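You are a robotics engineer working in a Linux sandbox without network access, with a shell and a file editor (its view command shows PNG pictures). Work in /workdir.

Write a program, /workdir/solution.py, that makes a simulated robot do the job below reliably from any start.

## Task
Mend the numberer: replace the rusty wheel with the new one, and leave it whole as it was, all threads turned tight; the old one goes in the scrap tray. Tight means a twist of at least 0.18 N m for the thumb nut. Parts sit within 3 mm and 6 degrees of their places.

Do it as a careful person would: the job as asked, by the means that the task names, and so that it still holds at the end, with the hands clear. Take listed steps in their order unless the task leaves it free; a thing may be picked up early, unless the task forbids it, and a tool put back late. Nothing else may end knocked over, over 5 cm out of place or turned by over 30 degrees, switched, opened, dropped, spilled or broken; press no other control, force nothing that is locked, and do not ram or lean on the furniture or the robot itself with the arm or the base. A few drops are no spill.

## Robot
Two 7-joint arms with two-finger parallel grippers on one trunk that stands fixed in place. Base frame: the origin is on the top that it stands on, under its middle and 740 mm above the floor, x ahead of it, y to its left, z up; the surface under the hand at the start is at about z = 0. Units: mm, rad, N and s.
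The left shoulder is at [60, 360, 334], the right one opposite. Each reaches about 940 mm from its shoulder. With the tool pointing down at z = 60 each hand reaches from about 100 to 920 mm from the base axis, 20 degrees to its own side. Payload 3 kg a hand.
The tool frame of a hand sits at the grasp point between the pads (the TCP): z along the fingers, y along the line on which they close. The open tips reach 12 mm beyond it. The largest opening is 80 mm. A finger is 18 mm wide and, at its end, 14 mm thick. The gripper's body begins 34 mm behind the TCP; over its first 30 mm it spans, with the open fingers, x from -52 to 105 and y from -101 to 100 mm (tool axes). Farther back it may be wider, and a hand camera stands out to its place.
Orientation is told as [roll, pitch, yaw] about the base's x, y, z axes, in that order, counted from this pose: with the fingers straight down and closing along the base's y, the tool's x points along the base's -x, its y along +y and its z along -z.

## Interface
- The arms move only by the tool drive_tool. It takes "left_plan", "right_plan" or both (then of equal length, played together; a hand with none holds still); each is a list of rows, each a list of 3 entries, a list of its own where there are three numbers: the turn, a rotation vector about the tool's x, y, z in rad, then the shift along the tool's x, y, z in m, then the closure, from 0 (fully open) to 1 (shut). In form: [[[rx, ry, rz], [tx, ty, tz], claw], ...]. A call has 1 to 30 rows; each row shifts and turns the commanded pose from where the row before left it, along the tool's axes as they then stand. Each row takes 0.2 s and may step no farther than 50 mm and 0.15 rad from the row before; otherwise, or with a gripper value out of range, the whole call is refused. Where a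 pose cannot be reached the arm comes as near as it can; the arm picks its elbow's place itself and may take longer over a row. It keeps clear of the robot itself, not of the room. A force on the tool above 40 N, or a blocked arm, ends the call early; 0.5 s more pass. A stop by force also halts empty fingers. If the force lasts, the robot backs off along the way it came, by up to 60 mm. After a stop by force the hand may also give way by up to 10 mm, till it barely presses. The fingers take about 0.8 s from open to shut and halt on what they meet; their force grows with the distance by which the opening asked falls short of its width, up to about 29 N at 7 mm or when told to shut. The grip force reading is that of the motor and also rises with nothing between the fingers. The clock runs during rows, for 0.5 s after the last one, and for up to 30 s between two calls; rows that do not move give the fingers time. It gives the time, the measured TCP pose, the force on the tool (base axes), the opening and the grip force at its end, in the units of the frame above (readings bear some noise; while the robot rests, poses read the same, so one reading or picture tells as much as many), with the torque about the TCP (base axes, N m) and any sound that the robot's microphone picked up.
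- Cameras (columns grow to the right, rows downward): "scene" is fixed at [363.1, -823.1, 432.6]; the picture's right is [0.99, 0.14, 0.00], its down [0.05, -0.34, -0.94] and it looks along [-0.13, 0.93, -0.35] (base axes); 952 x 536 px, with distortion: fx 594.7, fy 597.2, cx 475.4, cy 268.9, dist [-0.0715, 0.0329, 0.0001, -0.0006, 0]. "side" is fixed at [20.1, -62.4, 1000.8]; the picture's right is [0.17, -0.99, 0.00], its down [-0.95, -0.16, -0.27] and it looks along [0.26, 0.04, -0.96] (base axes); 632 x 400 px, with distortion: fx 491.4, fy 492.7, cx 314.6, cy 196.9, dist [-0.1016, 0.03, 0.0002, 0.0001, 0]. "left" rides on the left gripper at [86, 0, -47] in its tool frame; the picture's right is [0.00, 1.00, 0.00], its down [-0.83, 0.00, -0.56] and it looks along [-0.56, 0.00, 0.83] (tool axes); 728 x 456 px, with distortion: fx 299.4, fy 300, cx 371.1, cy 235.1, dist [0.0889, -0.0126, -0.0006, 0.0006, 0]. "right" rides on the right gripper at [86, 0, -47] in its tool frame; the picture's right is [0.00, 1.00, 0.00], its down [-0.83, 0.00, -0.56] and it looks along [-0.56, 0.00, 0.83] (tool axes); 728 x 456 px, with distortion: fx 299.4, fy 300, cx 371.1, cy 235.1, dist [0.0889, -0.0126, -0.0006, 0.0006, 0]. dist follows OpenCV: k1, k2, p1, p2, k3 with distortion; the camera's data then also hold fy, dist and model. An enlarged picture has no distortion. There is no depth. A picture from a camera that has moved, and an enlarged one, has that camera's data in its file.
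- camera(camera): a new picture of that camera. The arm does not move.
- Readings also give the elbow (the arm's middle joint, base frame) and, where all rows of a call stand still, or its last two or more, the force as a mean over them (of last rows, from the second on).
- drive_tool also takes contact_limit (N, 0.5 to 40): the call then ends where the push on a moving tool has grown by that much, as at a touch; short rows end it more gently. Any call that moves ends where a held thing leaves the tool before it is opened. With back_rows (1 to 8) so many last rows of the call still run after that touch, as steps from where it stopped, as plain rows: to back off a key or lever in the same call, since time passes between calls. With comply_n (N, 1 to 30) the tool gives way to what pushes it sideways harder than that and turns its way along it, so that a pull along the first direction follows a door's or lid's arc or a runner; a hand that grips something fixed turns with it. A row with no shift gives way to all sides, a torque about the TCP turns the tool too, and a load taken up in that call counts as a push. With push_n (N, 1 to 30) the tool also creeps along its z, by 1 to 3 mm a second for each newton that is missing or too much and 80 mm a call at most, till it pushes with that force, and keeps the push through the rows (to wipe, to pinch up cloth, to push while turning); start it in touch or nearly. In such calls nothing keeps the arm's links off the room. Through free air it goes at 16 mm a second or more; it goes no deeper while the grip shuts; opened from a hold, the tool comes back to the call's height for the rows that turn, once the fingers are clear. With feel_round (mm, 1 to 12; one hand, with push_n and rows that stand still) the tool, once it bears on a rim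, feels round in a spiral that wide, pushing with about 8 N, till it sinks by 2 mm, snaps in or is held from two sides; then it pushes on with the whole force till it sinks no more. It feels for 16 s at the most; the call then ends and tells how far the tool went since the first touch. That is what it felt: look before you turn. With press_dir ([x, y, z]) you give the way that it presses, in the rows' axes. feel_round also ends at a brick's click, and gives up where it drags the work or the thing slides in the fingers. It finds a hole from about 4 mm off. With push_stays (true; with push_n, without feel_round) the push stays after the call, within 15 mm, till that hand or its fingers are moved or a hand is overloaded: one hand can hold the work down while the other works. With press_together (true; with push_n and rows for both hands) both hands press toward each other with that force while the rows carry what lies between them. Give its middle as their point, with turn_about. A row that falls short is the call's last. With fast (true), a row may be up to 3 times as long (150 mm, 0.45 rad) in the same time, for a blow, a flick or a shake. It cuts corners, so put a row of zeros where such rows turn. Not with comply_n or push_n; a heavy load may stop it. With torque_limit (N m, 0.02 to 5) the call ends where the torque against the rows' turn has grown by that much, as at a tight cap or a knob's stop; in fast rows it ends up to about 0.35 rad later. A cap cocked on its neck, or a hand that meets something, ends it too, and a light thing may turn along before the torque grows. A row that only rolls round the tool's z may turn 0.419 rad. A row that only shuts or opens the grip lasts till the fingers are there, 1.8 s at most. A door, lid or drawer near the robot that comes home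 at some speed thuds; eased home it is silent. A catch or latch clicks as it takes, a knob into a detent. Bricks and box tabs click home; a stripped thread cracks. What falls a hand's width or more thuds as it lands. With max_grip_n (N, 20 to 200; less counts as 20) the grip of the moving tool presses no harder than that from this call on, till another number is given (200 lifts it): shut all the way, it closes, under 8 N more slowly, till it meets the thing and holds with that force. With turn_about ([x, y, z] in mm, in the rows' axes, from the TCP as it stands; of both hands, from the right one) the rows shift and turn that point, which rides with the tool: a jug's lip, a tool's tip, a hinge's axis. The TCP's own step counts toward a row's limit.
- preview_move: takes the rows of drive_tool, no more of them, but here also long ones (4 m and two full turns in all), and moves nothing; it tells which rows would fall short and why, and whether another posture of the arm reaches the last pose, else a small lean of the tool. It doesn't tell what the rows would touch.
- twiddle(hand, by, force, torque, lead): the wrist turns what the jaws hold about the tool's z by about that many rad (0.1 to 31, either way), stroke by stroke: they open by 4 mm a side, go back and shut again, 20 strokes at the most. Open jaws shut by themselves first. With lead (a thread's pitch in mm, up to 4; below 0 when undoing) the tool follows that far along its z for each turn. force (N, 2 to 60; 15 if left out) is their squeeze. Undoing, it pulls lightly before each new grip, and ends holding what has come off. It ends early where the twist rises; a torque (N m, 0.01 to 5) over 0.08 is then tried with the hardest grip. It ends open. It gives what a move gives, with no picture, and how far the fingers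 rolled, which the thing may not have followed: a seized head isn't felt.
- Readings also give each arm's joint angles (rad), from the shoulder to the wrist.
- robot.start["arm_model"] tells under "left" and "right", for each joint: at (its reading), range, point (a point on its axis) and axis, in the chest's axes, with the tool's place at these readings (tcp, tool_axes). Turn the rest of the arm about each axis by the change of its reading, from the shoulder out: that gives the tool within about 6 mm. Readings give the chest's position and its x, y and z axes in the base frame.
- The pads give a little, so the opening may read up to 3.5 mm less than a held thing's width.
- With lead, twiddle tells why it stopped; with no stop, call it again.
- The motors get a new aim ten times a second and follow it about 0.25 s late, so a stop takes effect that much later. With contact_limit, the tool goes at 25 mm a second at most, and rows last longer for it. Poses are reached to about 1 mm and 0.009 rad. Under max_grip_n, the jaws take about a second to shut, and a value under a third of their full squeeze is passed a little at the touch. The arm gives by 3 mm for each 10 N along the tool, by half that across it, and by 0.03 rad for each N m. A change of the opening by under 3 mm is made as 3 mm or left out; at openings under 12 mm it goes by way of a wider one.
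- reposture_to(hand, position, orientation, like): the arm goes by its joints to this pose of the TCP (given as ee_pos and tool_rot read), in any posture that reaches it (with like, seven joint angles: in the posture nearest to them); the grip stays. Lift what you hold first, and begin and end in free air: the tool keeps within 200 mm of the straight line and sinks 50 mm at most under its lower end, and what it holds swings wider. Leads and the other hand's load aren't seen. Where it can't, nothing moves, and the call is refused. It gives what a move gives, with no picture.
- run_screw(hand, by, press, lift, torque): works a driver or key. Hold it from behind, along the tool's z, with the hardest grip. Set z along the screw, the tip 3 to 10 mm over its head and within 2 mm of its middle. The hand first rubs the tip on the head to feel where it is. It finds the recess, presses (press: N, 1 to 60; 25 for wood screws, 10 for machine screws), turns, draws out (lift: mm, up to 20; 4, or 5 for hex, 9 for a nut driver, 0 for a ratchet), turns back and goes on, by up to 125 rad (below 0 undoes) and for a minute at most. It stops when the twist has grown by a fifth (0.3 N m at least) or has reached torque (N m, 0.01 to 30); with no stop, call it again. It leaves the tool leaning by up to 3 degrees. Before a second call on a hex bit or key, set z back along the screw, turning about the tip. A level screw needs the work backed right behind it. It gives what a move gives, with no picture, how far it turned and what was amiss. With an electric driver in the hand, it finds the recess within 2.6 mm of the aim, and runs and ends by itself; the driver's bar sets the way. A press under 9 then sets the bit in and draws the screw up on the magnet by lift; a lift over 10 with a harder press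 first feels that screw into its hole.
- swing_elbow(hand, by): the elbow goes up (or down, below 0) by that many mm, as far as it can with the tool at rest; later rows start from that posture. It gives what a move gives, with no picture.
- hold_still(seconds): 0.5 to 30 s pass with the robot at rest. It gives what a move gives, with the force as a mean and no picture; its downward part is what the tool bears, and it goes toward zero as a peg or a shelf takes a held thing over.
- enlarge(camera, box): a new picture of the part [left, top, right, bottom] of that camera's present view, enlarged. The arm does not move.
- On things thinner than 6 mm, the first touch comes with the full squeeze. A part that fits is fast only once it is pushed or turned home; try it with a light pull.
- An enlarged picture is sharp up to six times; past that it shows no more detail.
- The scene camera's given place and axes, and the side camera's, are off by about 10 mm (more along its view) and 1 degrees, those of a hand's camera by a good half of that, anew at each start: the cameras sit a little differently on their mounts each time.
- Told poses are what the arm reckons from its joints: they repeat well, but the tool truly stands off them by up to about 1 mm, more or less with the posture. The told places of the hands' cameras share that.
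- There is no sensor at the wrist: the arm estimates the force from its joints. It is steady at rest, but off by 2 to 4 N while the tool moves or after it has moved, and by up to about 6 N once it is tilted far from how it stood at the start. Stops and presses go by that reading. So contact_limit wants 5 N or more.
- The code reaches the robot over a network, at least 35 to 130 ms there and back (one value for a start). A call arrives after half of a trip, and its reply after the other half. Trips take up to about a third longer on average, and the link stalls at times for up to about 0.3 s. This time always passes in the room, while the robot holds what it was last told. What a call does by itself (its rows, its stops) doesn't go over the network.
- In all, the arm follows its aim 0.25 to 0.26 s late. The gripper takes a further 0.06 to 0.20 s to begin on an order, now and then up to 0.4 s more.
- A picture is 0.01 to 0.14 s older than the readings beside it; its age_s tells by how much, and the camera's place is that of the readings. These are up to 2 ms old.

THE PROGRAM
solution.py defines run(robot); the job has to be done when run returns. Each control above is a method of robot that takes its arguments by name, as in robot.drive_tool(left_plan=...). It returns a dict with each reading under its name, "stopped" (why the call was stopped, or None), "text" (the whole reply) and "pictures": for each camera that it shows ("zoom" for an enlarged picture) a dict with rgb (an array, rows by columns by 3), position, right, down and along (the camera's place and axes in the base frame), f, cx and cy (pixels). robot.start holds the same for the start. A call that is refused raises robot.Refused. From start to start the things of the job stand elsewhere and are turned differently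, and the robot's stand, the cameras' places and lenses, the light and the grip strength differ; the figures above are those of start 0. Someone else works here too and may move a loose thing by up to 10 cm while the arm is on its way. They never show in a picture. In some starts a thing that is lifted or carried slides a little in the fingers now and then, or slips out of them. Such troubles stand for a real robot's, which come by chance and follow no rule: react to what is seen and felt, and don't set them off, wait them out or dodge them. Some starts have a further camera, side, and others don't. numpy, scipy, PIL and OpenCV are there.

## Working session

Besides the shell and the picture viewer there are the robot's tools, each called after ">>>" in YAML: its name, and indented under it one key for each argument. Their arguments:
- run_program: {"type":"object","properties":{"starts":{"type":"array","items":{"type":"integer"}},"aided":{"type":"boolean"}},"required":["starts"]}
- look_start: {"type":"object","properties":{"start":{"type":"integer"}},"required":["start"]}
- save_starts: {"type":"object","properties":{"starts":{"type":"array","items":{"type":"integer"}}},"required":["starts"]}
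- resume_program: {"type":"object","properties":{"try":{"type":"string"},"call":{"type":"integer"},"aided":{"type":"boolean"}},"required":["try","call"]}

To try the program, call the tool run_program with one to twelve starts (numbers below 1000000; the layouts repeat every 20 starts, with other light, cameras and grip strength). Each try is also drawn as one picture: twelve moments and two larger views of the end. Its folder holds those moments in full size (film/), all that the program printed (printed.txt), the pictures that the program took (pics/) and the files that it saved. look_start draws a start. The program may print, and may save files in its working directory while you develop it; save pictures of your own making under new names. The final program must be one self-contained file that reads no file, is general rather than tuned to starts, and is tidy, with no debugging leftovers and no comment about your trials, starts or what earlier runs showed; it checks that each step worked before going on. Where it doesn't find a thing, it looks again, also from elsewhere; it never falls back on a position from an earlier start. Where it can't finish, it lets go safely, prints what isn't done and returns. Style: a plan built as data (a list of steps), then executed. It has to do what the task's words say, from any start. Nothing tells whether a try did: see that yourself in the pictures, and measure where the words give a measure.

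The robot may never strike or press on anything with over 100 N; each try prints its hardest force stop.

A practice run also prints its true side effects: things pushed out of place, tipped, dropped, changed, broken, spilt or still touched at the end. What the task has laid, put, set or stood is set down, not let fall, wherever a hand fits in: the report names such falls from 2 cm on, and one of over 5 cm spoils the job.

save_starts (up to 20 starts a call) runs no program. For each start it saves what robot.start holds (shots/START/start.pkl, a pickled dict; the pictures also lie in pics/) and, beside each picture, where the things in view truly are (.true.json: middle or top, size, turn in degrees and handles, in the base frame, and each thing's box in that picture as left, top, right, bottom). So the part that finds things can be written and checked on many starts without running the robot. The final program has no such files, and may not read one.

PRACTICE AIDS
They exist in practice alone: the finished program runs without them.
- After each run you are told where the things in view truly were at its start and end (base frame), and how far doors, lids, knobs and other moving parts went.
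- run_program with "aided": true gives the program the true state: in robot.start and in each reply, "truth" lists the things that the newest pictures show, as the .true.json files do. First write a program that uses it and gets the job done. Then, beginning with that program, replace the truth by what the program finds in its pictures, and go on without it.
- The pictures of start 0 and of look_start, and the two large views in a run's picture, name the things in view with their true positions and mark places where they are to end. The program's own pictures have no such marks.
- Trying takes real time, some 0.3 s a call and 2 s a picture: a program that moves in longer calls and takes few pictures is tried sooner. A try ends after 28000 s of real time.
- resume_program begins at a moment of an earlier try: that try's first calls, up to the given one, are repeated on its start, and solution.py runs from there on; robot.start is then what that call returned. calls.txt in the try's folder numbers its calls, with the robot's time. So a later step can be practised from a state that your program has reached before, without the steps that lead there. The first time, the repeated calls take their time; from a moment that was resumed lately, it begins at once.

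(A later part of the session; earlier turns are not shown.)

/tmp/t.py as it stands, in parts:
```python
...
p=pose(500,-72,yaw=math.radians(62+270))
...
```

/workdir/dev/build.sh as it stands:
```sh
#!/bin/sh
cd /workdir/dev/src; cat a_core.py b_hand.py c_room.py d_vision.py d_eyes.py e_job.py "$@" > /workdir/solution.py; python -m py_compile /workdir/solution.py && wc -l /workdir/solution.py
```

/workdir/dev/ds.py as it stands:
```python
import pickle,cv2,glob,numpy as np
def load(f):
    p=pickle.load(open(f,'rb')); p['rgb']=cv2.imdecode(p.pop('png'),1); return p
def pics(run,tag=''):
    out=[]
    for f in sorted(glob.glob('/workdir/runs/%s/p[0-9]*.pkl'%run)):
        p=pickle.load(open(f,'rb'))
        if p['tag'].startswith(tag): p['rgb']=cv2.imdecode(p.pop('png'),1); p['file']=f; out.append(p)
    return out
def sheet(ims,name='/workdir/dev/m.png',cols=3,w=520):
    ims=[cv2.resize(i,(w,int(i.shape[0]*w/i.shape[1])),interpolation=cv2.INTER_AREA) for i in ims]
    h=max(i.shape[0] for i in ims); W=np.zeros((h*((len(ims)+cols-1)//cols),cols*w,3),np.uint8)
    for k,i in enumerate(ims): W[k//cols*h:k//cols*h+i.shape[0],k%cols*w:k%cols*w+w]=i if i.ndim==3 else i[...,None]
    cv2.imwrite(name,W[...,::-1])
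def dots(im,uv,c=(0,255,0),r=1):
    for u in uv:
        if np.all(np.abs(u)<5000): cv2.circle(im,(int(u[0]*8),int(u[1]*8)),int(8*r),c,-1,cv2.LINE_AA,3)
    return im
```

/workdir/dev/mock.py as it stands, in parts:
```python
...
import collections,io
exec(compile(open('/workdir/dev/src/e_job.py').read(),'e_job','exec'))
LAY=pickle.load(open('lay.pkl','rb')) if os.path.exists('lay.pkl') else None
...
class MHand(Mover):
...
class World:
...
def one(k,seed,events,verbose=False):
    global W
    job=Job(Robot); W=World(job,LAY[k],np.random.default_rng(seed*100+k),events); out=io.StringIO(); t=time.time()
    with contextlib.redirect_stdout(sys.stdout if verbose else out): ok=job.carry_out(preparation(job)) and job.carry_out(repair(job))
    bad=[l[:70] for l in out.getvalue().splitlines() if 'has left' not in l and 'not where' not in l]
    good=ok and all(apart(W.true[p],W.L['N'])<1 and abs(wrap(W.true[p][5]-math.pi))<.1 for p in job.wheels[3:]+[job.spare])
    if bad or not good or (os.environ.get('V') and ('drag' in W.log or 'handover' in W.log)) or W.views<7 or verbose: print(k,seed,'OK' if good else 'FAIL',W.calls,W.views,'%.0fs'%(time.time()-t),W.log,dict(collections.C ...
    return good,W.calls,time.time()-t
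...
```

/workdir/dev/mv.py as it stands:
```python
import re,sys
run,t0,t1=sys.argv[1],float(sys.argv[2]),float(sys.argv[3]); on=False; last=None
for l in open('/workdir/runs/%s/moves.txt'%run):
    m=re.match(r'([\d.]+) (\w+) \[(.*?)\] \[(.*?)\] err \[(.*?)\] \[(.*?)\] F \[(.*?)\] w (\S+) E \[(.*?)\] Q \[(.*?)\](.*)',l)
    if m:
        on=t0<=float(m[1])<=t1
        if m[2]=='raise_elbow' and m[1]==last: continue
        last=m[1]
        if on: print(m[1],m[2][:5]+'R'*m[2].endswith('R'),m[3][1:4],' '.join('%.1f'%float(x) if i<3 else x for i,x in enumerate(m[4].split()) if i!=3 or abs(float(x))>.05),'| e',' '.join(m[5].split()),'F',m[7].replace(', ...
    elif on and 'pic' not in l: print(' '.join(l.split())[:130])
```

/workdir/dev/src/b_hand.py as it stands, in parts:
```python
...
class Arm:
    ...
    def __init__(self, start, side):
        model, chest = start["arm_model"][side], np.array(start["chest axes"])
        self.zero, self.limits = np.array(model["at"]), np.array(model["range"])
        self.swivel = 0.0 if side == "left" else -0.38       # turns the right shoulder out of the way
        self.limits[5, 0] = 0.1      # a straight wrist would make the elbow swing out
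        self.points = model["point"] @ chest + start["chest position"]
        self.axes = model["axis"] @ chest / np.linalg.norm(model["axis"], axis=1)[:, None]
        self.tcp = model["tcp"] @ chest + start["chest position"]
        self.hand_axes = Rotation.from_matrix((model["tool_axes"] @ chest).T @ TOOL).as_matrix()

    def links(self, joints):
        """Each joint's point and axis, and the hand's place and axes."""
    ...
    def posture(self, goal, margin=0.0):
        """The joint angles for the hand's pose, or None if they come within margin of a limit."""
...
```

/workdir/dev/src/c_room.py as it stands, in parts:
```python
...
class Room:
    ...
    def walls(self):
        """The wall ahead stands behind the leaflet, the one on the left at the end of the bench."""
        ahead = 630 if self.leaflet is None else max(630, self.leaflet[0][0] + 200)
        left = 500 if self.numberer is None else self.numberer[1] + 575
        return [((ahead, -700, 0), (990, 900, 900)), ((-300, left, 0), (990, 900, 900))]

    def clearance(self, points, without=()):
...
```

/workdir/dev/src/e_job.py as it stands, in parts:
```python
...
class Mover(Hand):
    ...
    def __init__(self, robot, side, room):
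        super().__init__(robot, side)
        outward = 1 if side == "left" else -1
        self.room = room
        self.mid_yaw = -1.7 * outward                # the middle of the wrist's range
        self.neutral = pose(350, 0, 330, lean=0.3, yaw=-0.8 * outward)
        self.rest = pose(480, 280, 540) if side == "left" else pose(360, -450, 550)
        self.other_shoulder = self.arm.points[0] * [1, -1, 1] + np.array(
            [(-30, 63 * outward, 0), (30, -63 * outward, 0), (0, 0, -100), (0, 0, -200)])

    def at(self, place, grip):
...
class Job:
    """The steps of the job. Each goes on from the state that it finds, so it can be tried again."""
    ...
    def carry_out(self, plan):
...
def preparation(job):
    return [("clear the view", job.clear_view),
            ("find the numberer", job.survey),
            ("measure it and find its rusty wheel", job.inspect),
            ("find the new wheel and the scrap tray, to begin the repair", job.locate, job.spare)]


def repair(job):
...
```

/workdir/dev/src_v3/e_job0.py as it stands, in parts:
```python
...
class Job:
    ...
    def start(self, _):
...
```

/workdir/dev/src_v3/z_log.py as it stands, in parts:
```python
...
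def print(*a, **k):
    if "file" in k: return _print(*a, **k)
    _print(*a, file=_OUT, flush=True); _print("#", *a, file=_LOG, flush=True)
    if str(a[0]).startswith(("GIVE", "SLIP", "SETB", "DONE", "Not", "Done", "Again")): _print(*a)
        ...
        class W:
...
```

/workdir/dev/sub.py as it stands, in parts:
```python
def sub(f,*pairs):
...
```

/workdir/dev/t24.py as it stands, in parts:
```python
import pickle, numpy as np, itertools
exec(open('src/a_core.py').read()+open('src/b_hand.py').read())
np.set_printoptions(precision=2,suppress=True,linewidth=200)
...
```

```bash
cd /workdir; python - <<'E'
import pickle,glob,numpy as np
for k in sorted(int(f.split('/')[1]) for f in glob.glob('shots/*/start.pkl')):
    s=pickle.load(open('shots/%d/start.pkl'%k,'rb')); print(k,{n:np.round(p['position']).astype(int).tolist() for n,p in s['pictures'].items() if n not in('left','right')}, np.round(s['right_elbow']), [x for x in s if 'head' in x])
E
ls runs/031_start19/film runs/031_start19/pics | head -24
```

```text
0 {'scene': [363, -823, 433], 'side': [20, -62, 1001]} [  86. -428.  652.] []
1 {'scene': [508, -838, 389], 'side': [-11, -240, 1027]} [ 125. -352.  654.] []
2 {'scene': [487, -768, 435], 'side': [118, -253, 970]} [  28. -358.  659.] []
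3 {'scene': [-11, -549, 582], 'side': [564, -937, 750]} [ 123. -340.  654.] []
4 {'scene': [450, -1192, 555], 'side': [74, -306, 1036]} [ 147. -352.  649.] []
5 {'scene': [517, -816, 384], 'side': [-20, 124, 1010]} [ 136. -341.  651.] []
6 {'scene': [571, -855, 409], 'side': [106, -255, 1028]} [  -8. -358.  653.] []
7 {'scene': [614, -786, 533], 'side': [-48, 134, 1026]} [ 119. -356.  655.] []
8 {'scene': [570, -1014, 638], 'side': [60, 175, 974]} [  46. -355.  660.] []
9 {'scene': [671, -1436, 812], 'side': [87, -128, 1008]} [  68. -353.  660.] []
10 {'scene': [449, -1137, 421], 'side': [104, 125, 1037]} [ 107. -346.  657.] []
11 {'scene': [596, -768, 398], 'side': [66, 76, 1033]} [  32. -350.  659.] []
12 {'scene': [-246, 442, 859], 'side': [371, -87, 1108]} [  96. -344.  658.] []
13 {'scene': [591, -1030, 653], 'side': [-55, 137, 1325]} [  75. -350.  660.] []
14 {'scene': [-90, -5, 880], 'side': [513, -805, 467]} [  78. -353.  660.] ['head pan, tilt']
15 {'scene': [662, -731, 538], 'side': [139, 149, 1003]} [  57. -354.  661.] []
16 {'scene': [628, -1169, 434], 'side': [98, -48, 1036]} [  96. -357.  659.] []
17 {'scene': [588, -695, 415], 'side': [61, 265, 954]} [  96. -344.  658.] []
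18 {'scene': [564, -777, 509], 'side': [26, 90, 1005]} [ 156. -349.  646.] []
19 {'scene': [-106, -283, 835], 'side': [179, 323, 1366]} [ 132. -324.  650.] []
runs/031_start19/film:
00_0s.png
01_17s.png
02_29s.png
03_46s.png
04_65s.png
05_198s.png
06_272s.png
07_324s.png
08_380s.png
09_463s.png
10_513s.png
11_599s.png

runs/031_start19/pics:
000_left.json
000_left.png
000_right.json
000_right.png
000_scene.json
000_scene.png
000_side.json
000_side.png
006_zoom.json
```

```bash
cd /workdir; python - <<'E'
import sys; sys.path.insert(0,'dev')
from ds import *
ims=[cv2.imread(f)[...,::-1] for f in ['runs/031_start19/pics/000_scene.png','runs/031_start19/pics/000_side.png','shots/3/pics/000_side.png','shots/12/pics/000_scene.png']]
sheet(ims,cols=2,w=760)
E
```

```text
(no output)
```

View /workdir/dev/m.png

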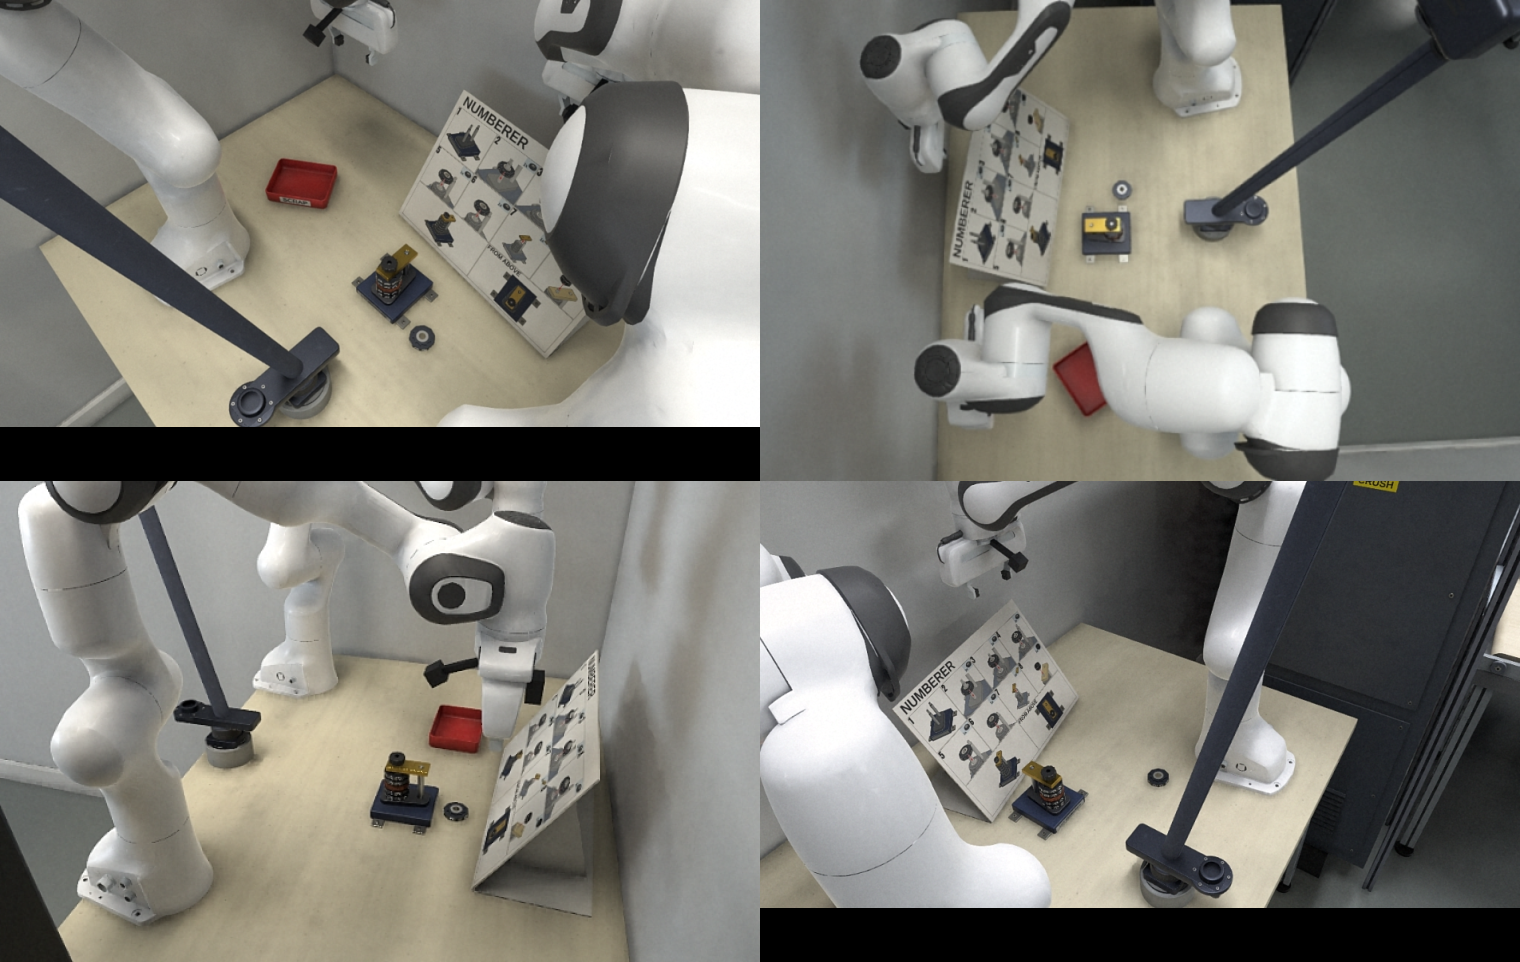

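```bash
cd /workdir/runs; grep -l "leant\|hardest" */moves.txt; cd ../dev; export OMP_NUM_THREADS=1; python - <<'E'
from sub import sub
sub('c_room.py',
('''        """The wall ahead stands behind the leaflet, the one on the left at the end of the bench."""
        ahead = 630 if self.leaflet is None else max(630, self.leaflet[0][0] + 200)
        left = 500 if self.numberer is None else self.numberer[1] + 575
        return [((ahead, -700, 0), (990, 900, 900)), ((-300, left, 0), (990, 900, 900))]
''','''        """What stands round the bench: ahead behind the leaflet, and at both ends."""
        ahead = 630 if self.leaflet is None else max(630, self.leaflet[0][0] + 200)
        left, right = (500, -575) if self.numberer is None else self.numberer[1] + [575, -600]
        return [((ahead, -900, 0), (990, 900, 900)),
                ((-300, left, 0), (990, 900, 900)), ((-300, -900, 0), (990, right, 900))]
'''))
sub('b_hand.py',('else -0.38 ','else -0.25 '))
sub('e_job.py',('''        self.other_shoulder = self.arm.points[0] * [1, -1, 1] + np.array(
            [(-30, 63 * outward, 0), (30, -63 * outward, 0), (0, 0, -100), (0, 0, -200)])
''','''        self.other_shoulder = self.arm.points[0] * [1, -1, 1] + [(0, 70, 0), (0, -70, 0), (0, 0, -100), (0, 0, -200)]
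'''))
E
python t33.py 2>&1 | head -7; python t26.py | cut -c1-30; cat > t35.py <<'E'
from mock import *
import mock
def flip_run(k):
    job=Job(Robot); mock.W=W=World(job,LAY[k],np.random.default_rng(k),0); out=io.StringIO(); t=time.time(); E=[]
    d=MHand.drive
    def drive(s,way,**kw):
        if s.side=='right' and W.calls>3:
            j=s.arm.posture(way[-1]); E.append(0 if j is None else s.arm.links(j)[0][3][1])
        return d(s,way,**kw)
    MHand.drive=drive
    with contextlib.redirect_stdout(out):
        job.carry_out(preparation(job)); plan=repair(job)
        def over(): W.over|={job.nut,job.wheels[4]}
        plan.insert(3,('x',over)); ok=job.carry_out(plan)
    MHand.drive=d
    print(k,ok,W.calls,'%.0fs'%(time.time()-t),round(min(E)-LAY[k]['N'][1]),W.log,out.getvalue()[:200],flush=True)
for k in range(int(sys.argv[1]),20,2): flip_run(k)
E
python t35.py 0 > o1.txt 2>&1 & python t35.py 1 > o2.txt 2>&1; wait; cat o1.txt o2.txt
```

```text
023_start2/moves.txt
025_start3/moves.txt
029_start9/moves.txt
031_start19/moves.txt
[ 0.13 -0.75 -0.25  2.15 -0.17  1.72 -0.08] [ -93.31 -401.27  619.47]
[151, -209, 13, 0, 0, -2.26] [217.14 337.31 250.56 264.57]
[151, -209, 53, 0, 0, -2.26] [199.07 325.96 251.51 280.14]
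[151, -209, 260, 0, 0, -2.26] [227.78 344.24 341.92 416.57]
[356.6, -325.4, 151.5, 0, 0.63, -2.83] [181.54 237.27 224.96 285.45]
[260, -228, 151, 0, 0.66, -1.57] [182.18 231.74 234.84 302.91]
[260, -228, 51, 0, 0.66, -1.57] [192.77 240.41 198.14 236.51]
12 left 34 True 
12 right 59 True 
12 right 73 True 
19 left 47 True 
19 right 23 True 
19 right 23 True 
9 left 89 True [(np.float64(2.
9 right 67 True [(np.float64(2
9 right 80 True [(np.float64(2
0 True 387 27s -438 ['handover', 'handover'] 
2 True 372 35s -413 ['handover', 'handover'] 
4 True 381 46s -413 ['handover', 'handover'] 
6 True 395 78s -413 ['handover', 'handover'] 
8 True 373 12s -438 ['handover', 'handover'] 
10 True 397 13s -428 ['handover', 'handover'] 
12 True 446 78s -504 ['handover', 'handover'] 
14 True 364 7s -500 ['handover', 'handover'] 
16 True 360 7s -490 ['handover', 'handover'] 
18 True 370 11s -413 ['handover', 'handover'] 
1 True 393 17s -438 ['handover', 'handover'] 
3 True 383 15s -431 ['drag', 'handover', 'handover'] 
5 True 366 7s -413 ['handover', 'handover'] 
7 True 370 37s -413 ['handover', 'handover'] 
9 True 384 11s -413 ['handover', 'handover'] 
11 True 377 19s -490 ['handover', 'handover'] 
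13 True 372 6s -431 ['handover', 'handover'] 
15 True 366 10s -463 ['handover', 'handover'] 
17 True 366 8s -490 ['handover', 'handover'] 
19 True 454 67s -513 ['handover', 'handover'] 
```

```bash
cd /workdir/dev; export OMP_NUM_THREADS=1; cat > t36.py <<'E'
from mock import *
import mock
for name in ('free_place','way_out','tray_pose','pick'):
    def mk(f,name):
        def g(s,*a):
            t=time.time(); r=f(s,*a); t=time.time()-t
            if t>2.5: print('   ',name,getattr(a[0],'side',''),getattr(getattr(a[0],'load',a[0]),'name',''),'%.0fs'%t,r,file=sys.stderr)
            return r
        return g
    setattr(Job,name,mk(getattr(Job,name),name))
os.environ['V']='1'
for k in range(int(sys.argv[1]),20,2): print(k,one(k,0,0),file=sys.stderr)
E
python t36.py 0 > o1.txt 2>&1 & python t36.py 1 > o2.txt 2>&1; wait; cat o1.txt o2.txt | cut -c1-150; ./build.sh z_log.py
```

```text
0 (True, 246, 4.80172872543335)
2 (True, 236, 3.5511412620544434)
4 (True, 238, 4.576509952545166)
6 (True, 235, 3.229888439178467)
8 (True, 241, 5.319473743438721)
10 (True, 252, 5.043545484542847)
    free_place left new wheel 3s [ 235. -225.    0.    0.    0.    0.]
12 (True, 269, 8.346708536148071)
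14 (True, 225, 1.7446305751800537)
16 (True, 221, 2.9573042392730713)
18 (True, 227, 1.4783046245574951)
1 (True, 250, 4.411798000335693)
3 0 OK 245 8 4s ['drag'] {}
3 (True, 245, 4.032512187957764)
5 (True, 232, 3.4043314456939697)
    tray_pose  wheel 3 3s [229.5  212.5   23.95   0.     0.51  -0.25]
7 (True, 226, 5.280106067657471)
9 (True, 236, 2.3278861045837402)
11 (True, 227, 1.9573187828063965)
13 (True, 235, 3.2303738594055176)
15 (True, 220, 1.5893142223358154)
17 (True, 230, 1.675518274307251)
19 (True, 262, 8.36489725112915)
1598 /workdir/solution.py
```

>>> run_program:
  starts: [43,40,41,42,44,45,46,47,48,49]
  aided: true

```text
start 43: the program ran to its end; ended at 611 s after 351 calls; force stops 0; side effects: none; picture: runs/032_start43/film.png
truly, at the start (base frame, mm): wheel middle [385.0, -75.0, 36.0], turned -90.0 degrees; wheel middle [385.0, -75.0, 48.0], turned -90.0 degrees; wheel middle [500.0, -72.0, 6.0], turned 62.0 degrees; wheel middle [385.0, -75.0, 72.0], turned -90.0 degrees; wheel middle [385.0, -75.0, 84.0], turned -90.0 degrees; brass bridge middle [406.0, -75.0, 96.0], turned -90.0 degrees; thumb nut middle [385.0, -75.0, 108.0], turned -90.0 degrees; rusty wheel middle [385.0, -75.0, 60.0], turned -90.0 degrees; scrap tray top [469.0, 200.0, 4.0], turned -92.0 degrees; numberer leaflet middle [659.0, -55.0, 133.0], turned -94.0 degrees; scrap tray middle [469.0, 200.0, 16.0], turned -92.0 degrees
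truly, at the end (base frame, mm): wheel middle [385.0, -75.0, 36.0], turned -90.0 degrees; wheel middle [385.0, -75.0, 48.0], turned -90.0 degrees; wheel middle [411.0, -328.0, 6.0], turned -124.0 degrees; wheel middle [371.0, 29.0, 6.0], turned -141.0 degrees; wheel middle [260.0, 25.0, 6.0], turned -90.0 degrees; brass bridge middle [385.0, -225.0, 5.0], turned -90.0 degrees; thumb nut middle [285.0, -75.0, 9.0], turned -94.0 degrees; rusty wheel middle [468.0, 200.0, 10.0], turned 7.0 degrees; scrap tray top [469.0, 200.0, 4.0], turned -92.0 degrees; numberer leaflet middle [659.0, -55.0, 133.0], turned -94.0 degrees
Again, as the wheel 4 has left the fingers.
Again, as the wheel 3 has left the fingers.
Again, as a move fell short.
Again, as the new wheel has left the fingers.
Again, as the new wheel has left the fingers.
Again, as it found no way there; nothing moved.
Again, as it found no way there; nothing moved.
Again, as it found no way there; nothing moved.
Again, as it found no way there; nothing moved.
Again, as it found no way there; nothing moved.
Not done, as it found no way there; nothing moved: put on the new wheel; put on the wheel 4; put on the wheel 5; put on the bridge; put on the thumb nut; tighten the thumb nut

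start 40: the program ran to its end; ended at 791 s after 348 calls; force stops 0; side effects: none; picture: runs/032_start40/film.png
truly, at the start (base frame, mm): wheel middle [285.0, -75.0, 36.0], turned -90.0 degrees; wheel middle [285.0, -75.0, 48.0], turned -90.0 degrees; wheel middle [285.0, 45.0, 6.0], turned 158.0 degrees; wheel middle [285.0, -75.0, 72.0], turned -90.0 degrees; wheel middle [285.0, -75.0, 84.0], turned -90.0 degrees; brass bridge middle [306.0, -75.0, 96.0], turned -90.0 degrees; thumb nut middle [285.0, -75.0, 108.0], turned -90.0 degrees; rusty wheel middle [285.0, -75.0, 60.0], turned -90.0 degrees; scrap tray top [368.0, 188.0, 4.0], turned -61.0 degrees; numberer leaflet middle [553.0, -175.0, 133.0], turned -91.0 degrees; scrap tray middle [368.0, 188.0, 16.0], turned -61.0 degrees
truly, at the end (base frame, mm): wheel middle [285.0, -75.0, 36.0], turned -90.0 degrees; wheel middle [285.0, -75.0, 48.0], turned -90.0 degrees; wheel middle [285.0, -75.0, 60.0], turned -90.0 degrees; wheel middle [285.0, -75.0, 72.0], turned -90.0 degrees; wheel middle [285.0, -75.0, 84.0], turned -90.0 degrees; brass bridge middle [306.0, -75.0, 96.0], turned -90.0 degrees; thumb nut middle [285.0, -75.0, 108.0], turned -27.0 degrees; rusty wheel middle [362.0, 189.0, 10.0], turned 36.0 degrees; scrap tray top [368.0, 188.0, 4.0], turned -61.0 degrees; numberer leaflet middle [553.0, -175.0, 133.0], turned -91.0 degrees; scrap tray middle [368.0, 188.0, 16.0], turned -61.0 degrees
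Done: the numberer is mended and the rusty wheel lies in the scrap tray.

start 41: the program ran to its end; ended at 762 s after 340 calls; force stops 0; side effects: none; picture: runs/032_start41/film.png
truly, at the start (base frame, mm): wheel middle [335.0, -75.0, 36.0], turned -90.0 degrees; wheel middle [335.0, -75.0, 48.0], turned -90.0 degrees; wheel middle [179.0, -102.0, 6.0], turned -23.0 degrees; wheel middle [335.0, -75.0, 72.0], turned -90.0 degrees; wheel middle [335.0, -75.0, 84.0], turned -90.0 degrees; brass bridge middle [356.0, -75.0, 96.0], turned -90.0 degrees; thumb nut middle [335.0, -75.0, 108.0], turned -90.0 degrees; rusty wheel middle [335.0, -75.0, 60.0], turned -90.0 degrees; scrap tray top [398.0, 217.0, 4.0], turned -128.0 degrees; numberer leaflet middle [615.0, 9.0, 133.0], turned -91.0 degrees; scrap tray middle [398.0, 217.0, 16.0], turned -128.0 degrees
truly, at the end (base frame, mm): wheel middle [335.0, -75.0, 36.0], turned -90.0 degrees; wheel middle [335.0, -75.0, 48.0], turned -90.0 degrees; wheel middle [335.0, -75.0, 60.0], turned -90.0 degrees; wheel middle [335.0, -75.0, 72.0], turned -90.0 degrees; wheel middle [335.0, -75.0, 84.0], turned -90.0 degrees; brass bridge middle [356.0, -75.0, 96.0], turned -90.0 degrees; thumb nut middle [335.0, -75.0, 108.0], turned -25.0 degrees; rusty wheel middle [393.0, 219.0, 10.0], turned 7.0 degrees; scrap tray top [398.0, 217.0, 4.0], turned -128.0 degrees; numberer leaflet middle [615.0, 9.0, 133.0], turned -91.0 degrees; scrap tray middle [398.0, 217.0, 16.0], turned -128.0 degrees
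Done: the numberer is mended and the rusty wheel lies in the scrap tray.

start 42: the program ran to its end; ended at 489 s after 257 calls; force stops 0; side effects: none; picture: runs/032_start42/film.png
truly, at the start (base frame, mm): wheel middle [335.0, -75.0, 36.0], turned -90.0 degrees; wheel middle [335.0, -75.0, 48.0], turned -90.0 degrees; wheel middle [289.0, -205.0, 6.0], turned -162.0 degrees; wheel middle [335.0, -75.0, 72.0], turned -90.0 degrees; wheel middle [335.0, -75.0, 84.0], turned -90.0 degrees; brass bridge middle [356.0, -75.0, 96.0], turned -90.0 degrees; thumb nut middle [335.0, -75.0, 108.0], turned -90.0 degrees; rusty wheel middle [335.0, -75.0, 60.0], turned -90.0 degrees; scrap tray top [234.0, 200.0, 4.0], turned -118.0 degrees; numberer leaflet middle [577.0, 29.0, 133.0], turned -80.0 degrees
truly, at the end (base frame, mm): wheel middle [335.0, -75.0, 36.0], turned -90.0 degrees; wheel middle [335.0, -75.0, 48.0], turned -90.0 degrees; wheel middle [325.0, -322.0, 6.0], turned -123.0 degrees; wheel middle [210.0, 49.0, 6.0], turned -54.0 degrees; wheel middle [360.0, 124.0, 6.0], turned -54.0 degrees; brass bridge middle [410.0, -225.0, 5.0], turned -90.0 degrees; thumb nut middle [234.0, -100.0, 9.0], turned -91.0 degrees; rusty wheel middle [244.0, 196.0, 10.0], turned 7.0 degrees; scrap tray top [234.0, 200.0, 4.0], turned -118.0 degrees; numberer leaflet middle [577.0, 29.0, 133.0], turned -80.0 degrees; scrap tray middle [234.0, 200.0, 16.0], turned -118.0 degrees
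Again, as the new wheel is not where it was.
Again, as it found no way there; nothing moved.
Again, as it found no way there; nothing moved.
Again, as it found no way there; nothing moved.
Again, as there is no clear way for the hand.
Again, as there is no clear way for the hand.
Again, as there is no clear way for the hand.
Again, as there is no clear way for the hand.
Not done, as there is no clear way for the hand: put on the new wheel; put on the wheel 4; put on the wheel 5; put on the bridge; put on the thumb nut; tighten the thumb nut

start 44: the program ran to its end; ended at 820 s after 375 calls; force stops 0; side effects: none; picture: runs/032_start44/film.png
truly, at the start (base frame, mm): wheel middle [335.0, -75.0, 36.0], turned -90.0 degrees; wheel middle [335.0, -75.0, 48.0], turned -90.0 degrees; wheel middle [159.0, -87.0, 6.0], turned -33.0 degrees; wheel middle [335.0, -75.0, 72.0], turned -90.0 degrees; wheel middle [335.0, -75.0, 84.0], turned -90.0 degrees; brass bridge middle [356.0, -75.0, 96.0], turned -90.0 degrees; thumb nut middle [335.0, -75.0, 108.0], turned -90.0 degrees; rusty wheel middle [335.0, -75.0, 60.0], turned -90.0 degrees; scrap tray top [253.0, 229.0, 4.0], turned -118.0 degrees; numberer leaflet middle [585.0, -65.0, 133.0], turned -81.0 degrees; scrap tray middle [253.0, 229.0, 16.0], turned -118.0 degrees
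truly, at the end (base frame, mm): wheel middle [335.0, -75.0, 36.0], turned -90.0 degrees; wheel middle [335.0, -75.0, 48.0], turned -90.0 degrees; wheel middle [335.0, -75.0, 60.0], turned -90.0 degrees; wheel middle [335.0, -75.0, 72.0], turned -90.0 degrees; wheel middle [335.0, -75.0, 84.0], turned -90.0 degrees; brass bridge middle [356.0, -75.0, 96.0], turned -90.0 degrees; thumb nut middle [335.0, -75.0, 108.0], turned -22.0 degrees; rusty wheel middle [260.0, 227.0, 10.0], turned 7.0 degrees; scrap tray top [253.0, 229.0, 4.0], turned -118.0 degrees; numberer leaflet middle [585.0, -65.0, 133.0], turned -81.0 degrees; scrap tray middle [253.0, 229.0, 16.0], turned -118.0 degrees
Again, as the new wheel has left the fingers.
Again, as the bridge has left the fingers.
Done: the numberer is mended and the rusty wheel lies in the scrap tray.

start 45: the program ran to its end; ended at 790 s after 349 calls; force stops 0; side effects: none; picture: runs/032_start45/film.png
truly, at the start (base frame, mm): wheel middle [385.0, -75.0, 36.0], turned -90.0 degrees; wheel middle [385.0, -75.0, 48.0], turned -90.0 degrees; wheel middle [229.0, -129.0, 6.0], turned 16.0 degrees; wheel middle [385.0, -75.0, 72.0], turned -90.0 degrees; wheel middle [385.0, -75.0, 84.0], turned -90.0 degrees; brass bridge middle [406.0, -75.0, 96.0], turned -90.0 degrees; thumb nut middle [385.0, -75.0, 108.0], turned -90.0 degrees; rusty wheel middle [385.0, -75.0, 60.0], turned -90.0 degrees; scrap tray top [486.0, 193.0, 4.0], turned -53.0 degrees; numberer leaflet middle [660.0, -145.0, 133.0], turned -93.0 degrees; scrap tray middle [486.0, 193.0, 16.0], turned -53.0 degrees
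truly, at the end (base frame, mm): wheel middle [385.0, -75.0, 36.0], turned -90.0 degrees; wheel middle [385.0, -75.0, 48.0], turned -90.0 degrees; wheel middle [385.0, -75.0, 60.0], turned -90.0 degrees; wheel middle [385.0, -75.0, 72.0], turned -90.0 degrees; wheel middle [385.0, -75.0, 84.0], turned -90.0 degrees; brass bridge middle [406.0, -75.0, 96.0], turned -90.0 degrees; thumb nut middle [385.0, -75.0, 108.0], turned -14.0 degrees; rusty wheel middle [481.0, 192.0, 10.0], turned 50.0 degrees; scrap tray top [486.0, 193.0, 4.0], turned -53.0 degrees; scrap tray middle [486.0, 193.0, 16.0], turned -53.0 degrees; numberer leaflet middle [660.0, -145.0, 133.0], turned -93.0 degrees
Again, as the bridge has left the fingers.
Done: the numberer is mended and the rusty wheel lies in the scrap tray.

start 46: the program ran to its end; ended at 810 s after 357 calls; force stops 0; side effects: none; picture: runs/032_start46/film.png
truly, at the start (base frame, mm): wheel middle [335.0, -75.0, 36.0], turned -90.0 degrees; wheel middle [335.0, -75.0, 48.0], turned -90.0 degrees; wheel middle [256.0, -203.0, 6.0], turned 120.0 degrees; wheel middle [335.0, -75.0, 72.0], turned -90.0 degrees; wheel middle [335.0, -75.0, 84.0], turned -90.0 degrees; brass bridge middle [356.0, -75.0, 96.0], turned -90.0 degrees; thumb nut middle [335.0, -75.0, 108.0], turned -90.0 degrees; rusty wheel middle [335.0, -75.0, 60.0], turned -90.0 degrees; scrap tray top [266.0, 165.0, 4.0], turned -107.0 degrees; numberer leaflet middle [576.0, -57.0, 133.0], turned -79.0 degrees
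truly, at the end (base frame, mm): wheel middle [335.0, -75.0, 36.0], turned -90.0 degrees; wheel middle [335.0, -75.0, 48.0], turned -90.0 degrees; wheel middle [335.0, -75.0, 60.0], turned -90.0 degrees; wheel middle [335.0, -75.0, 72.0], turned -89.0 degrees; wheel middle [335.0, -76.0, 84.0], turned -90.0 degrees; brass bridge middle [356.0, -75.0, 96.0], turned -90.0 degrees; thumb nut middle [335.0, -75.0, 108.0], turned 65.0 degrees; rusty wheel middle [263.0, 166.0, 10.0], turned 8.0 degrees; scrap tray top [266.0, 165.0, 4.0], turned -107.0 degrees; numberer leaflet middle [576.0, -57.0, 133.0], turned -79.0 degrees; scrap tray middle [266.0, 165.0, 16.0], turned -107.0 degrees
Again, as the wheel 4 does not sit in its place.
Done: the numberer is mended and the rusty wheel lies in the scrap tray.

start 47: the program ran to its end; ended at 755 s after 323 calls; force stops 0; side effects: none; picture: runs/032_start47/film.png
truly, at the start (base frame, mm): wheel middle [335.0, -75.0, 36.0], turned -90.0 degrees; wheel middle [335.0, -75.0, 48.0], turned -90.0 degrees; wheel middle [270.0, -228.0, 6.0], turned 45.0 degrees; wheel middle [335.0, -75.0, 72.0], turned -90.0 degrees; wheel middle [335.0, -75.0, 84.0], turned -90.0 degrees; brass bridge middle [356.0, -75.0, 96.0], turned -90.0 degrees; thumb nut middle [335.0, -75.0, 108.0], turned -90.0 degrees; rusty wheel middle [335.0, -75.0, 60.0], turned -90.0 degrees; scrap tray top [217.0, 212.0, 4.0], turned -87.0 degrees; numberer leaflet middle [571.0, -116.0, 133.0], turned -95.0 degrees
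truly, at the end (base frame, mm): wheel middle [335.0, -75.0, 36.0], turned -90.0 degrees; wheel middle [335.0, -75.0, 48.0], turned -90.0 degrees; wheel middle [335.0, -75.0, 60.0], turned -90.0 degrees; wheel middle [335.0, -76.0, 72.0], turned -91.0 degrees; wheel middle [335.0, -75.0, 84.0], turned -90.0 degrees; brass bridge middle [356.0, -75.0, 96.0], turned -90.0 degrees; thumb nut middle [335.0, -75.0, 108.0], turned -115.0 degrees; rusty wheel middle [227.0, 213.0, 10.0], turned 22.0 degrees; scrap tray top [217.0, 212.0, 4.0], turned -87.0 degrees; numberer leaflet middle [571.0, -116.0, 133.0], turned -95.0 degrees; scrap tray middle [217.0, 212.0, 16.0], turned -87.0 degrees
Done: the numberer is mended and the rusty wheel lies in the scrap tray.

start 48: the program ran to its end; ended at 915 s after 441 calls; force stops 1, the hardest at 40 N; side effects: none; picture: runs/032_start48/film.png
truly, at the start (base frame, mm): wheel middle [285.0, -75.0, 36.0], turned -90.0 degrees; wheel middle [285.0, -75.0, 48.0], turned -90.0 degrees; wheel middle [298.0, -181.0, 6.0], turned 133.0 degrees; wheel middle [285.0, -75.0, 72.0], turned -90.0 degrees; wheel middle [285.0, -75.0, 84.0], turned -90.0 degrees; brass bridge middle [306.0, -75.0, 96.0], turned -90.0 degrees; thumb nut middle [285.0, -75.0, 108.0], turned -90.0 degrees; rusty wheel middle [285.0, -75.0, 60.0], turned -90.0 degrees; scrap tray top [247.0, 258.0, 4.0], turned -93.0 degrees; numberer leaflet middle [569.0, -19.0, 133.0], turned -88.0 degrees
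truly, at the end (base frame, mm): wheel middle [285.0, -75.0, 36.0], turned -90.0 degrees; wheel middle [285.0, -75.0, 48.0], turned -90.0 degrees; wheel middle [285.0, -75.0, 60.0], turned -90.0 degrees; wheel middle [285.0, -75.0, 72.0], turned -90.0 degrees; wheel middle [285.0, -76.0, 84.0], turned -90.0 degrees; brass bridge middle [307.0, -75.0, 96.0], turned -90.0 degrees; thumb nut middle [285.0, -75.0, 108.0], turned -121.0 degrees; rusty wheel middle [259.0, 257.0, 10.0], turned 22.0 degrees; scrap tray top [247.0, 258.0, 4.0], turned -93.0 degrees; numberer leaflet middle [569.0, -19.0, 133.0], turned -88.0 degrees; scrap tray middle [247.0, 258.0, 16.0], turned -93.0 degrees
Again, as the bridge has left the fingers.
Again, as the new wheel is not where it was.
Again, as the new wheel has left the fingers.
Again, as the bridge has left the fingers.
Again, as the fingers did not close on the bridge.
Done: the numberer is mended and the rusty wheel lies in the scrap tray.

start 49: the program ran to its end; ended at 750 s after 344 calls; force stops 0; side effects: head wheel rusty was dropped, not set down; picture: runs/032_start49/film.png
truly, at the start (base frame, mm): wheel middle [385.0, -75.0, 36.0], turned -90.0 degrees; wheel middle [385.0, -75.0, 48.0], turned -90.0 degrees; wheel middle [420.0, -253.0, 6.0], turned 101.0 degrees; wheel middle [385.0, -75.0, 72.0], turned -90.0 degrees; wheel middle [385.0, -75.0, 84.0], turned -90.0 degrees; brass bridge middle [406.0, -75.0, 96.0], turned -90.0 degrees; thumb nut middle [385.0, -75.0, 108.0], turned -90.0 degrees; rusty wheel middle [385.0, -75.0, 60.0], turned -90.0 degrees; scrap tray top [307.0, 196.0, 4.0], turned -72.0 degrees; numberer leaflet middle [635.0, -61.0, 133.0], turned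 -83.0 degrees
truly, at the end (base frame, mm): wheel middle [385.0, -75.0, 36.0], turned -90.0 degrees; wheel middle [385.0, -75.0, 48.0], turned -90.0 degrees; wheel middle [385.0, -75.0, 60.0], turned -90.0 degrees; wheel middle [385.0, -75.0, 72.0], turned -90.0 degrees; wheel middle [385.0, -76.0, 84.0], turned -90.0 degrees; brass bridge middle [406.0, -75.0, 96.0], turned -90.0 degrees; thumb nut middle [385.0, -75.0, 108.0], turned -83.0 degrees; rusty wheel middle [343.0, 186.0, 10.0], turned 115.0 degrees; scrap tray top [312.0, 197.0, 4.0], turned -70.0 degrees; numberer leaflet middle [635.0, -61.0, 133.0], turned -83.0 degrees; scrap tray middle [312.0, 197.0, 16.0], turned -70.0 degrees
Again, as the wheel 3 has left the fingers.
Done: the numberer is mended and the rusty wheel lies in the scrap tray.
```

```bash
cd /workdir/dev; python mv.py 032_start42 425 490 80 | cut -c1-170 | grep -v "^# STEP \(fit\|locate\)" | sed 's/| e.* F/F/' | tail -48
```

```text
453.1 drive  350.0 0.0 330.0 0.3 -0.8 F 0.0 -0.3 0.5 w 70.0 E 98 313 655 Q 0.87 -0.07 0.01 2.11 0.03 1.4 0.08 
454.4 drive  350.0 0.0 330.0 0.3 -0.8 F 0.2 -0.2 0.3 w 58.1 E 98 313 655 Q 0.87 -0.07 0.01 2.11 0.03 1.4 0.08 
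455.4 repos  345.3 -64.4 330.0 0.24 -0.95 F -0.1 -0.8 -0.7 w 58.1 E 114 282 646 Q 0.91 0.04 0.07 1.98 0. 1.36 0.03 
456.4 repos  340.7 -128.8 330.0 0.18 -1.09 F 0.2 1.0 -0.2 w 58.1 E 129 248 633 Q 0.94 0.16 0.11 1.84 -0.02 1.33 -0.02 
457.4 repos  336.0 -193.1 330.0 0.12 -1.24 F -1.4 1.9 -0.7 w 58.1 E 135 208 614 Q 1.11 0.29 -0. 1.67 -0.02 1.31 -0.12 
458.6 repos  331.3 -257.5 330.0 0.06 -1.38 F 0.9 0.7 -1.4 w 58.1 E 147 170 585 Q 1.13 0.44 0.04 1.46 -0.03 1.31 -0.21 
458.6 repos  331.3 -257.5 330.0 0.06 -1.38 F 0.9 0.7 -1.4 w 58.1 E 147 170 585 Q 1.13 0.44 0.04 1.46 -0.03 1.31 -0.21 
# Again, as it found no way there; nothing moved.
# STEP back_off 458.6
459.8 drive  331.3 -257.5 330.0 0.06 -1.38 F 0.7 0.4 -0.6 w 70.0 E 147 170 585 Q 1.13 0.44 0.04 1.46 -0.03 1.31 -0.21 
460.9 repos  336.0 -193.1 330.0 0.12 -1.24 F 0.1 -2.3 -0.2 w 70.0 E 136 210 614 Q 1.09 0.29 0.02 1.67 -0.02 1.31 -0.12 
462.0 repos  340.7 -128.8 330.0 0.18 -1.09 F 0.5 -1.2 -0.4 w 70.0 E 124 248 634 Q 1.06 0.15 -0.01 1.85 -0. 1.32 -0.04 
463.0 repos  345.3 -64.4 330.0 0.24 -0.95 F 0.0 -1.9 -0.4 w 70.0 E 112 283 647 Q 1.01 0.03 -0.04 2. 0.01 1.35 0.03 
464.0 repos  350.0 0.0 330.0 0.3 -0.8 F 1.1 -0.2 -1.0 w 70.0 E 98 316 655 Q 0.95 -0.07 -0.07 2.12 0.02 1.39 0.08 
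465.4 drive  350.0 0.0 330.0 0.3 -0.8 F 1.2 -0.2 -0.9 w 58.1 E 99 315 655 Q 0.95 -0.07 -0.07 2.12 0.02 1.39 0.08 
466.4 repos  345.3 -64.4 330.0 0.24 -1.07 F -0.5 -0.6 -0.6 w 58.1 E 112 281 647 Q 1. 0.04 -0.01 1.99 -0.02 1.36 -0.07 
467.5 repos  340.7 -128.8 330.0 0.18 -1.34 F 0.1 0.1 -0.1 w 58.1 E 124 247 634 Q 1.03 0.15 0.04 1.85 -0.06 1.32 -0.26 
468.7 repos  336.0 -193.1 330.0 0.12 -1.62 F 0.4 -0.4 -0.7 w 58.1 E 131 209 615 Q 1.14 0.28 -0.01 1.68 -0.06 1.29 -0.47 
469.8 repos  331.3 -257.5 330.0 0.06 -1.89 F 1.2 0.4 -0.4 w 58.1 E 140 170 587 Q 1.18 0.43 -0.01 1.47 -0.04 1.29 -0.71 
469.8 repos  331.3 -257.5 330.0 0.06 -1.89 F 1.2 0.4 -0.4 w 58.1 E 140 170 587 Q 1.18 0.43 -0.01 1.47 -0.04 1.29 -0.71 
# Again, as it found no way there; nothing moved.
# STEP back_off 469.8
471.2 drive  331.3 -257.5 330.0 0.06 -1.89 F 1.0 0.5 -0.8 w 70.0 E 140 170 587 Q 1.18 0.43 -0.01 1.47 -0.04 1.29 -0.71 
472.4 repos  336.0 -193.1 330.0 0.12 -1.62 F 0.6 -0.8 -0.4 w 70.0 E 129 208 615 Q 1.17 0.28 -0.05 1.68 -0.04 1.29 -0.47 
473.4 repos  340.7 -128.8 330.0 0.18 -1.34 F 0.6 -0.6 -1.3 w 70.0 E 120 245 634 Q 1.14 0.15 -0.08 1.85 -0.04 1.31 -0.27 
474.4 repos  345.3 -64.4 330.0 0.24 -1.07 F 1.3 -1.8 -1.9 w 70.0 E 111 281 647 Q 1.1 0.04 -0.12 1.99 -0.01 1.35 -0.08 
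475.5 repos  350.0 0.0 330.0 0.3 -0.8 F -0.5 -1.3 0.0 w 70.0 E 100 316 655 Q 1.04 -0.07 -0.15 2.12 0.02 1.4 0.08 
476.7 drive  350.0 0.0 330.0 0.3 -0.8 F -0.5 -1.0 -0.2 w 58.1 E 101 316 655 Q 1.04 -0.07 -0.15 2.11 0.02 1.4 0.08 
# Again, as there is no clear way for the hand.
# STEP back_off 476.7
478.2 drive  350.0 0.0 330.0 0.3 -0.8 F -0.5 -1.2 -0.1 w 70.0 E 101 316 655 Q 1.04 -0.07 -0.15 2.11 0.02 1.4 0.08 
479.2 repos  350.0 0.0 330.0 0.3 -0.8 F -0.6 -1.1 -0.2 w 70.0 E 101 316 655 Q 1.04 -0.07 -0.15 2.11 0.02 1.4 0.08 
480.4 drive  350.0 0.0 330.0 0.3 -0.8 F -0.4 -1.1 -0.2 w 58.1 E 101 316 655 Q 1.04 -0.07 -0.15 2.11 0.02 1.4 0.08 
# Again, as there is no clear way for the hand.
# STEP back_off 480.4
481.9 drive  350.0 0.0 330.0 0.3 -0.8 F -0.5 -1.2 0.0 w 70.0 E 101 316 655 Q 1.04 -0.07 -0.15 2.11 0.02 1.4 0.08 
482.9 repos  350.0 0.0 330.0 0.3 -0.8 F -0.6 -1.2 -0.3 w 70.0 E 101 316 655 Q 1.04 -0.07 -0.15 2.11 0.02 1.4 0.08 
484.2 drive  350.0 0.0 330.0 0.3 -0.8 F -0.7 -1.1 -0.2 w 58.1 E 101 316 655 Q 1.04 -0.07 -0.15 2.11 0.02 1.4 0.08 
# Again, as there is no clear way for the hand.
# STEP back_off 484.2
485.6 drive  350.0 0.0 330.0 0.3 -0.8 F -0.6 -1.1 -0.2 w 70.0 E 101 316 655 Q 1.04 -0.07 -0.15 2.11 0.02 1.4 0.08 
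486.7 repos  350.0 0.0 330.0 0.3 -0.8 F -0.5 -1.2 -0.3 w 70.0 E 101 316 655 Q 1.04 -0.07 -0.15 2.11 0.02 1.4 0.08 
487.9 drive  350.0 0.0 330.0 0.3 -0.8 F -0.5 -1.3 -0.3 w 58.1 E 101 316 655 Q 1.04 -0.07 -0.15 2.11 0.02 1.4 0.08 
# Again, as there is no clear way for the hand.
# Not done, as there is no clear way for the hand: put on the new wheel; put on the wheel 4; put on the wheel 5; put on the bridge
# STEP back_off 487.9
489.3 drive  350.0 0.0 330.0 0.3 -0.8 F -0.5 -1.2 -0.3 w 70.0 E 101 316 655 Q 1.04 -0.07 -0.15 2.11 0.02 1.4 0.08 
# STEP back_off 489.3
```

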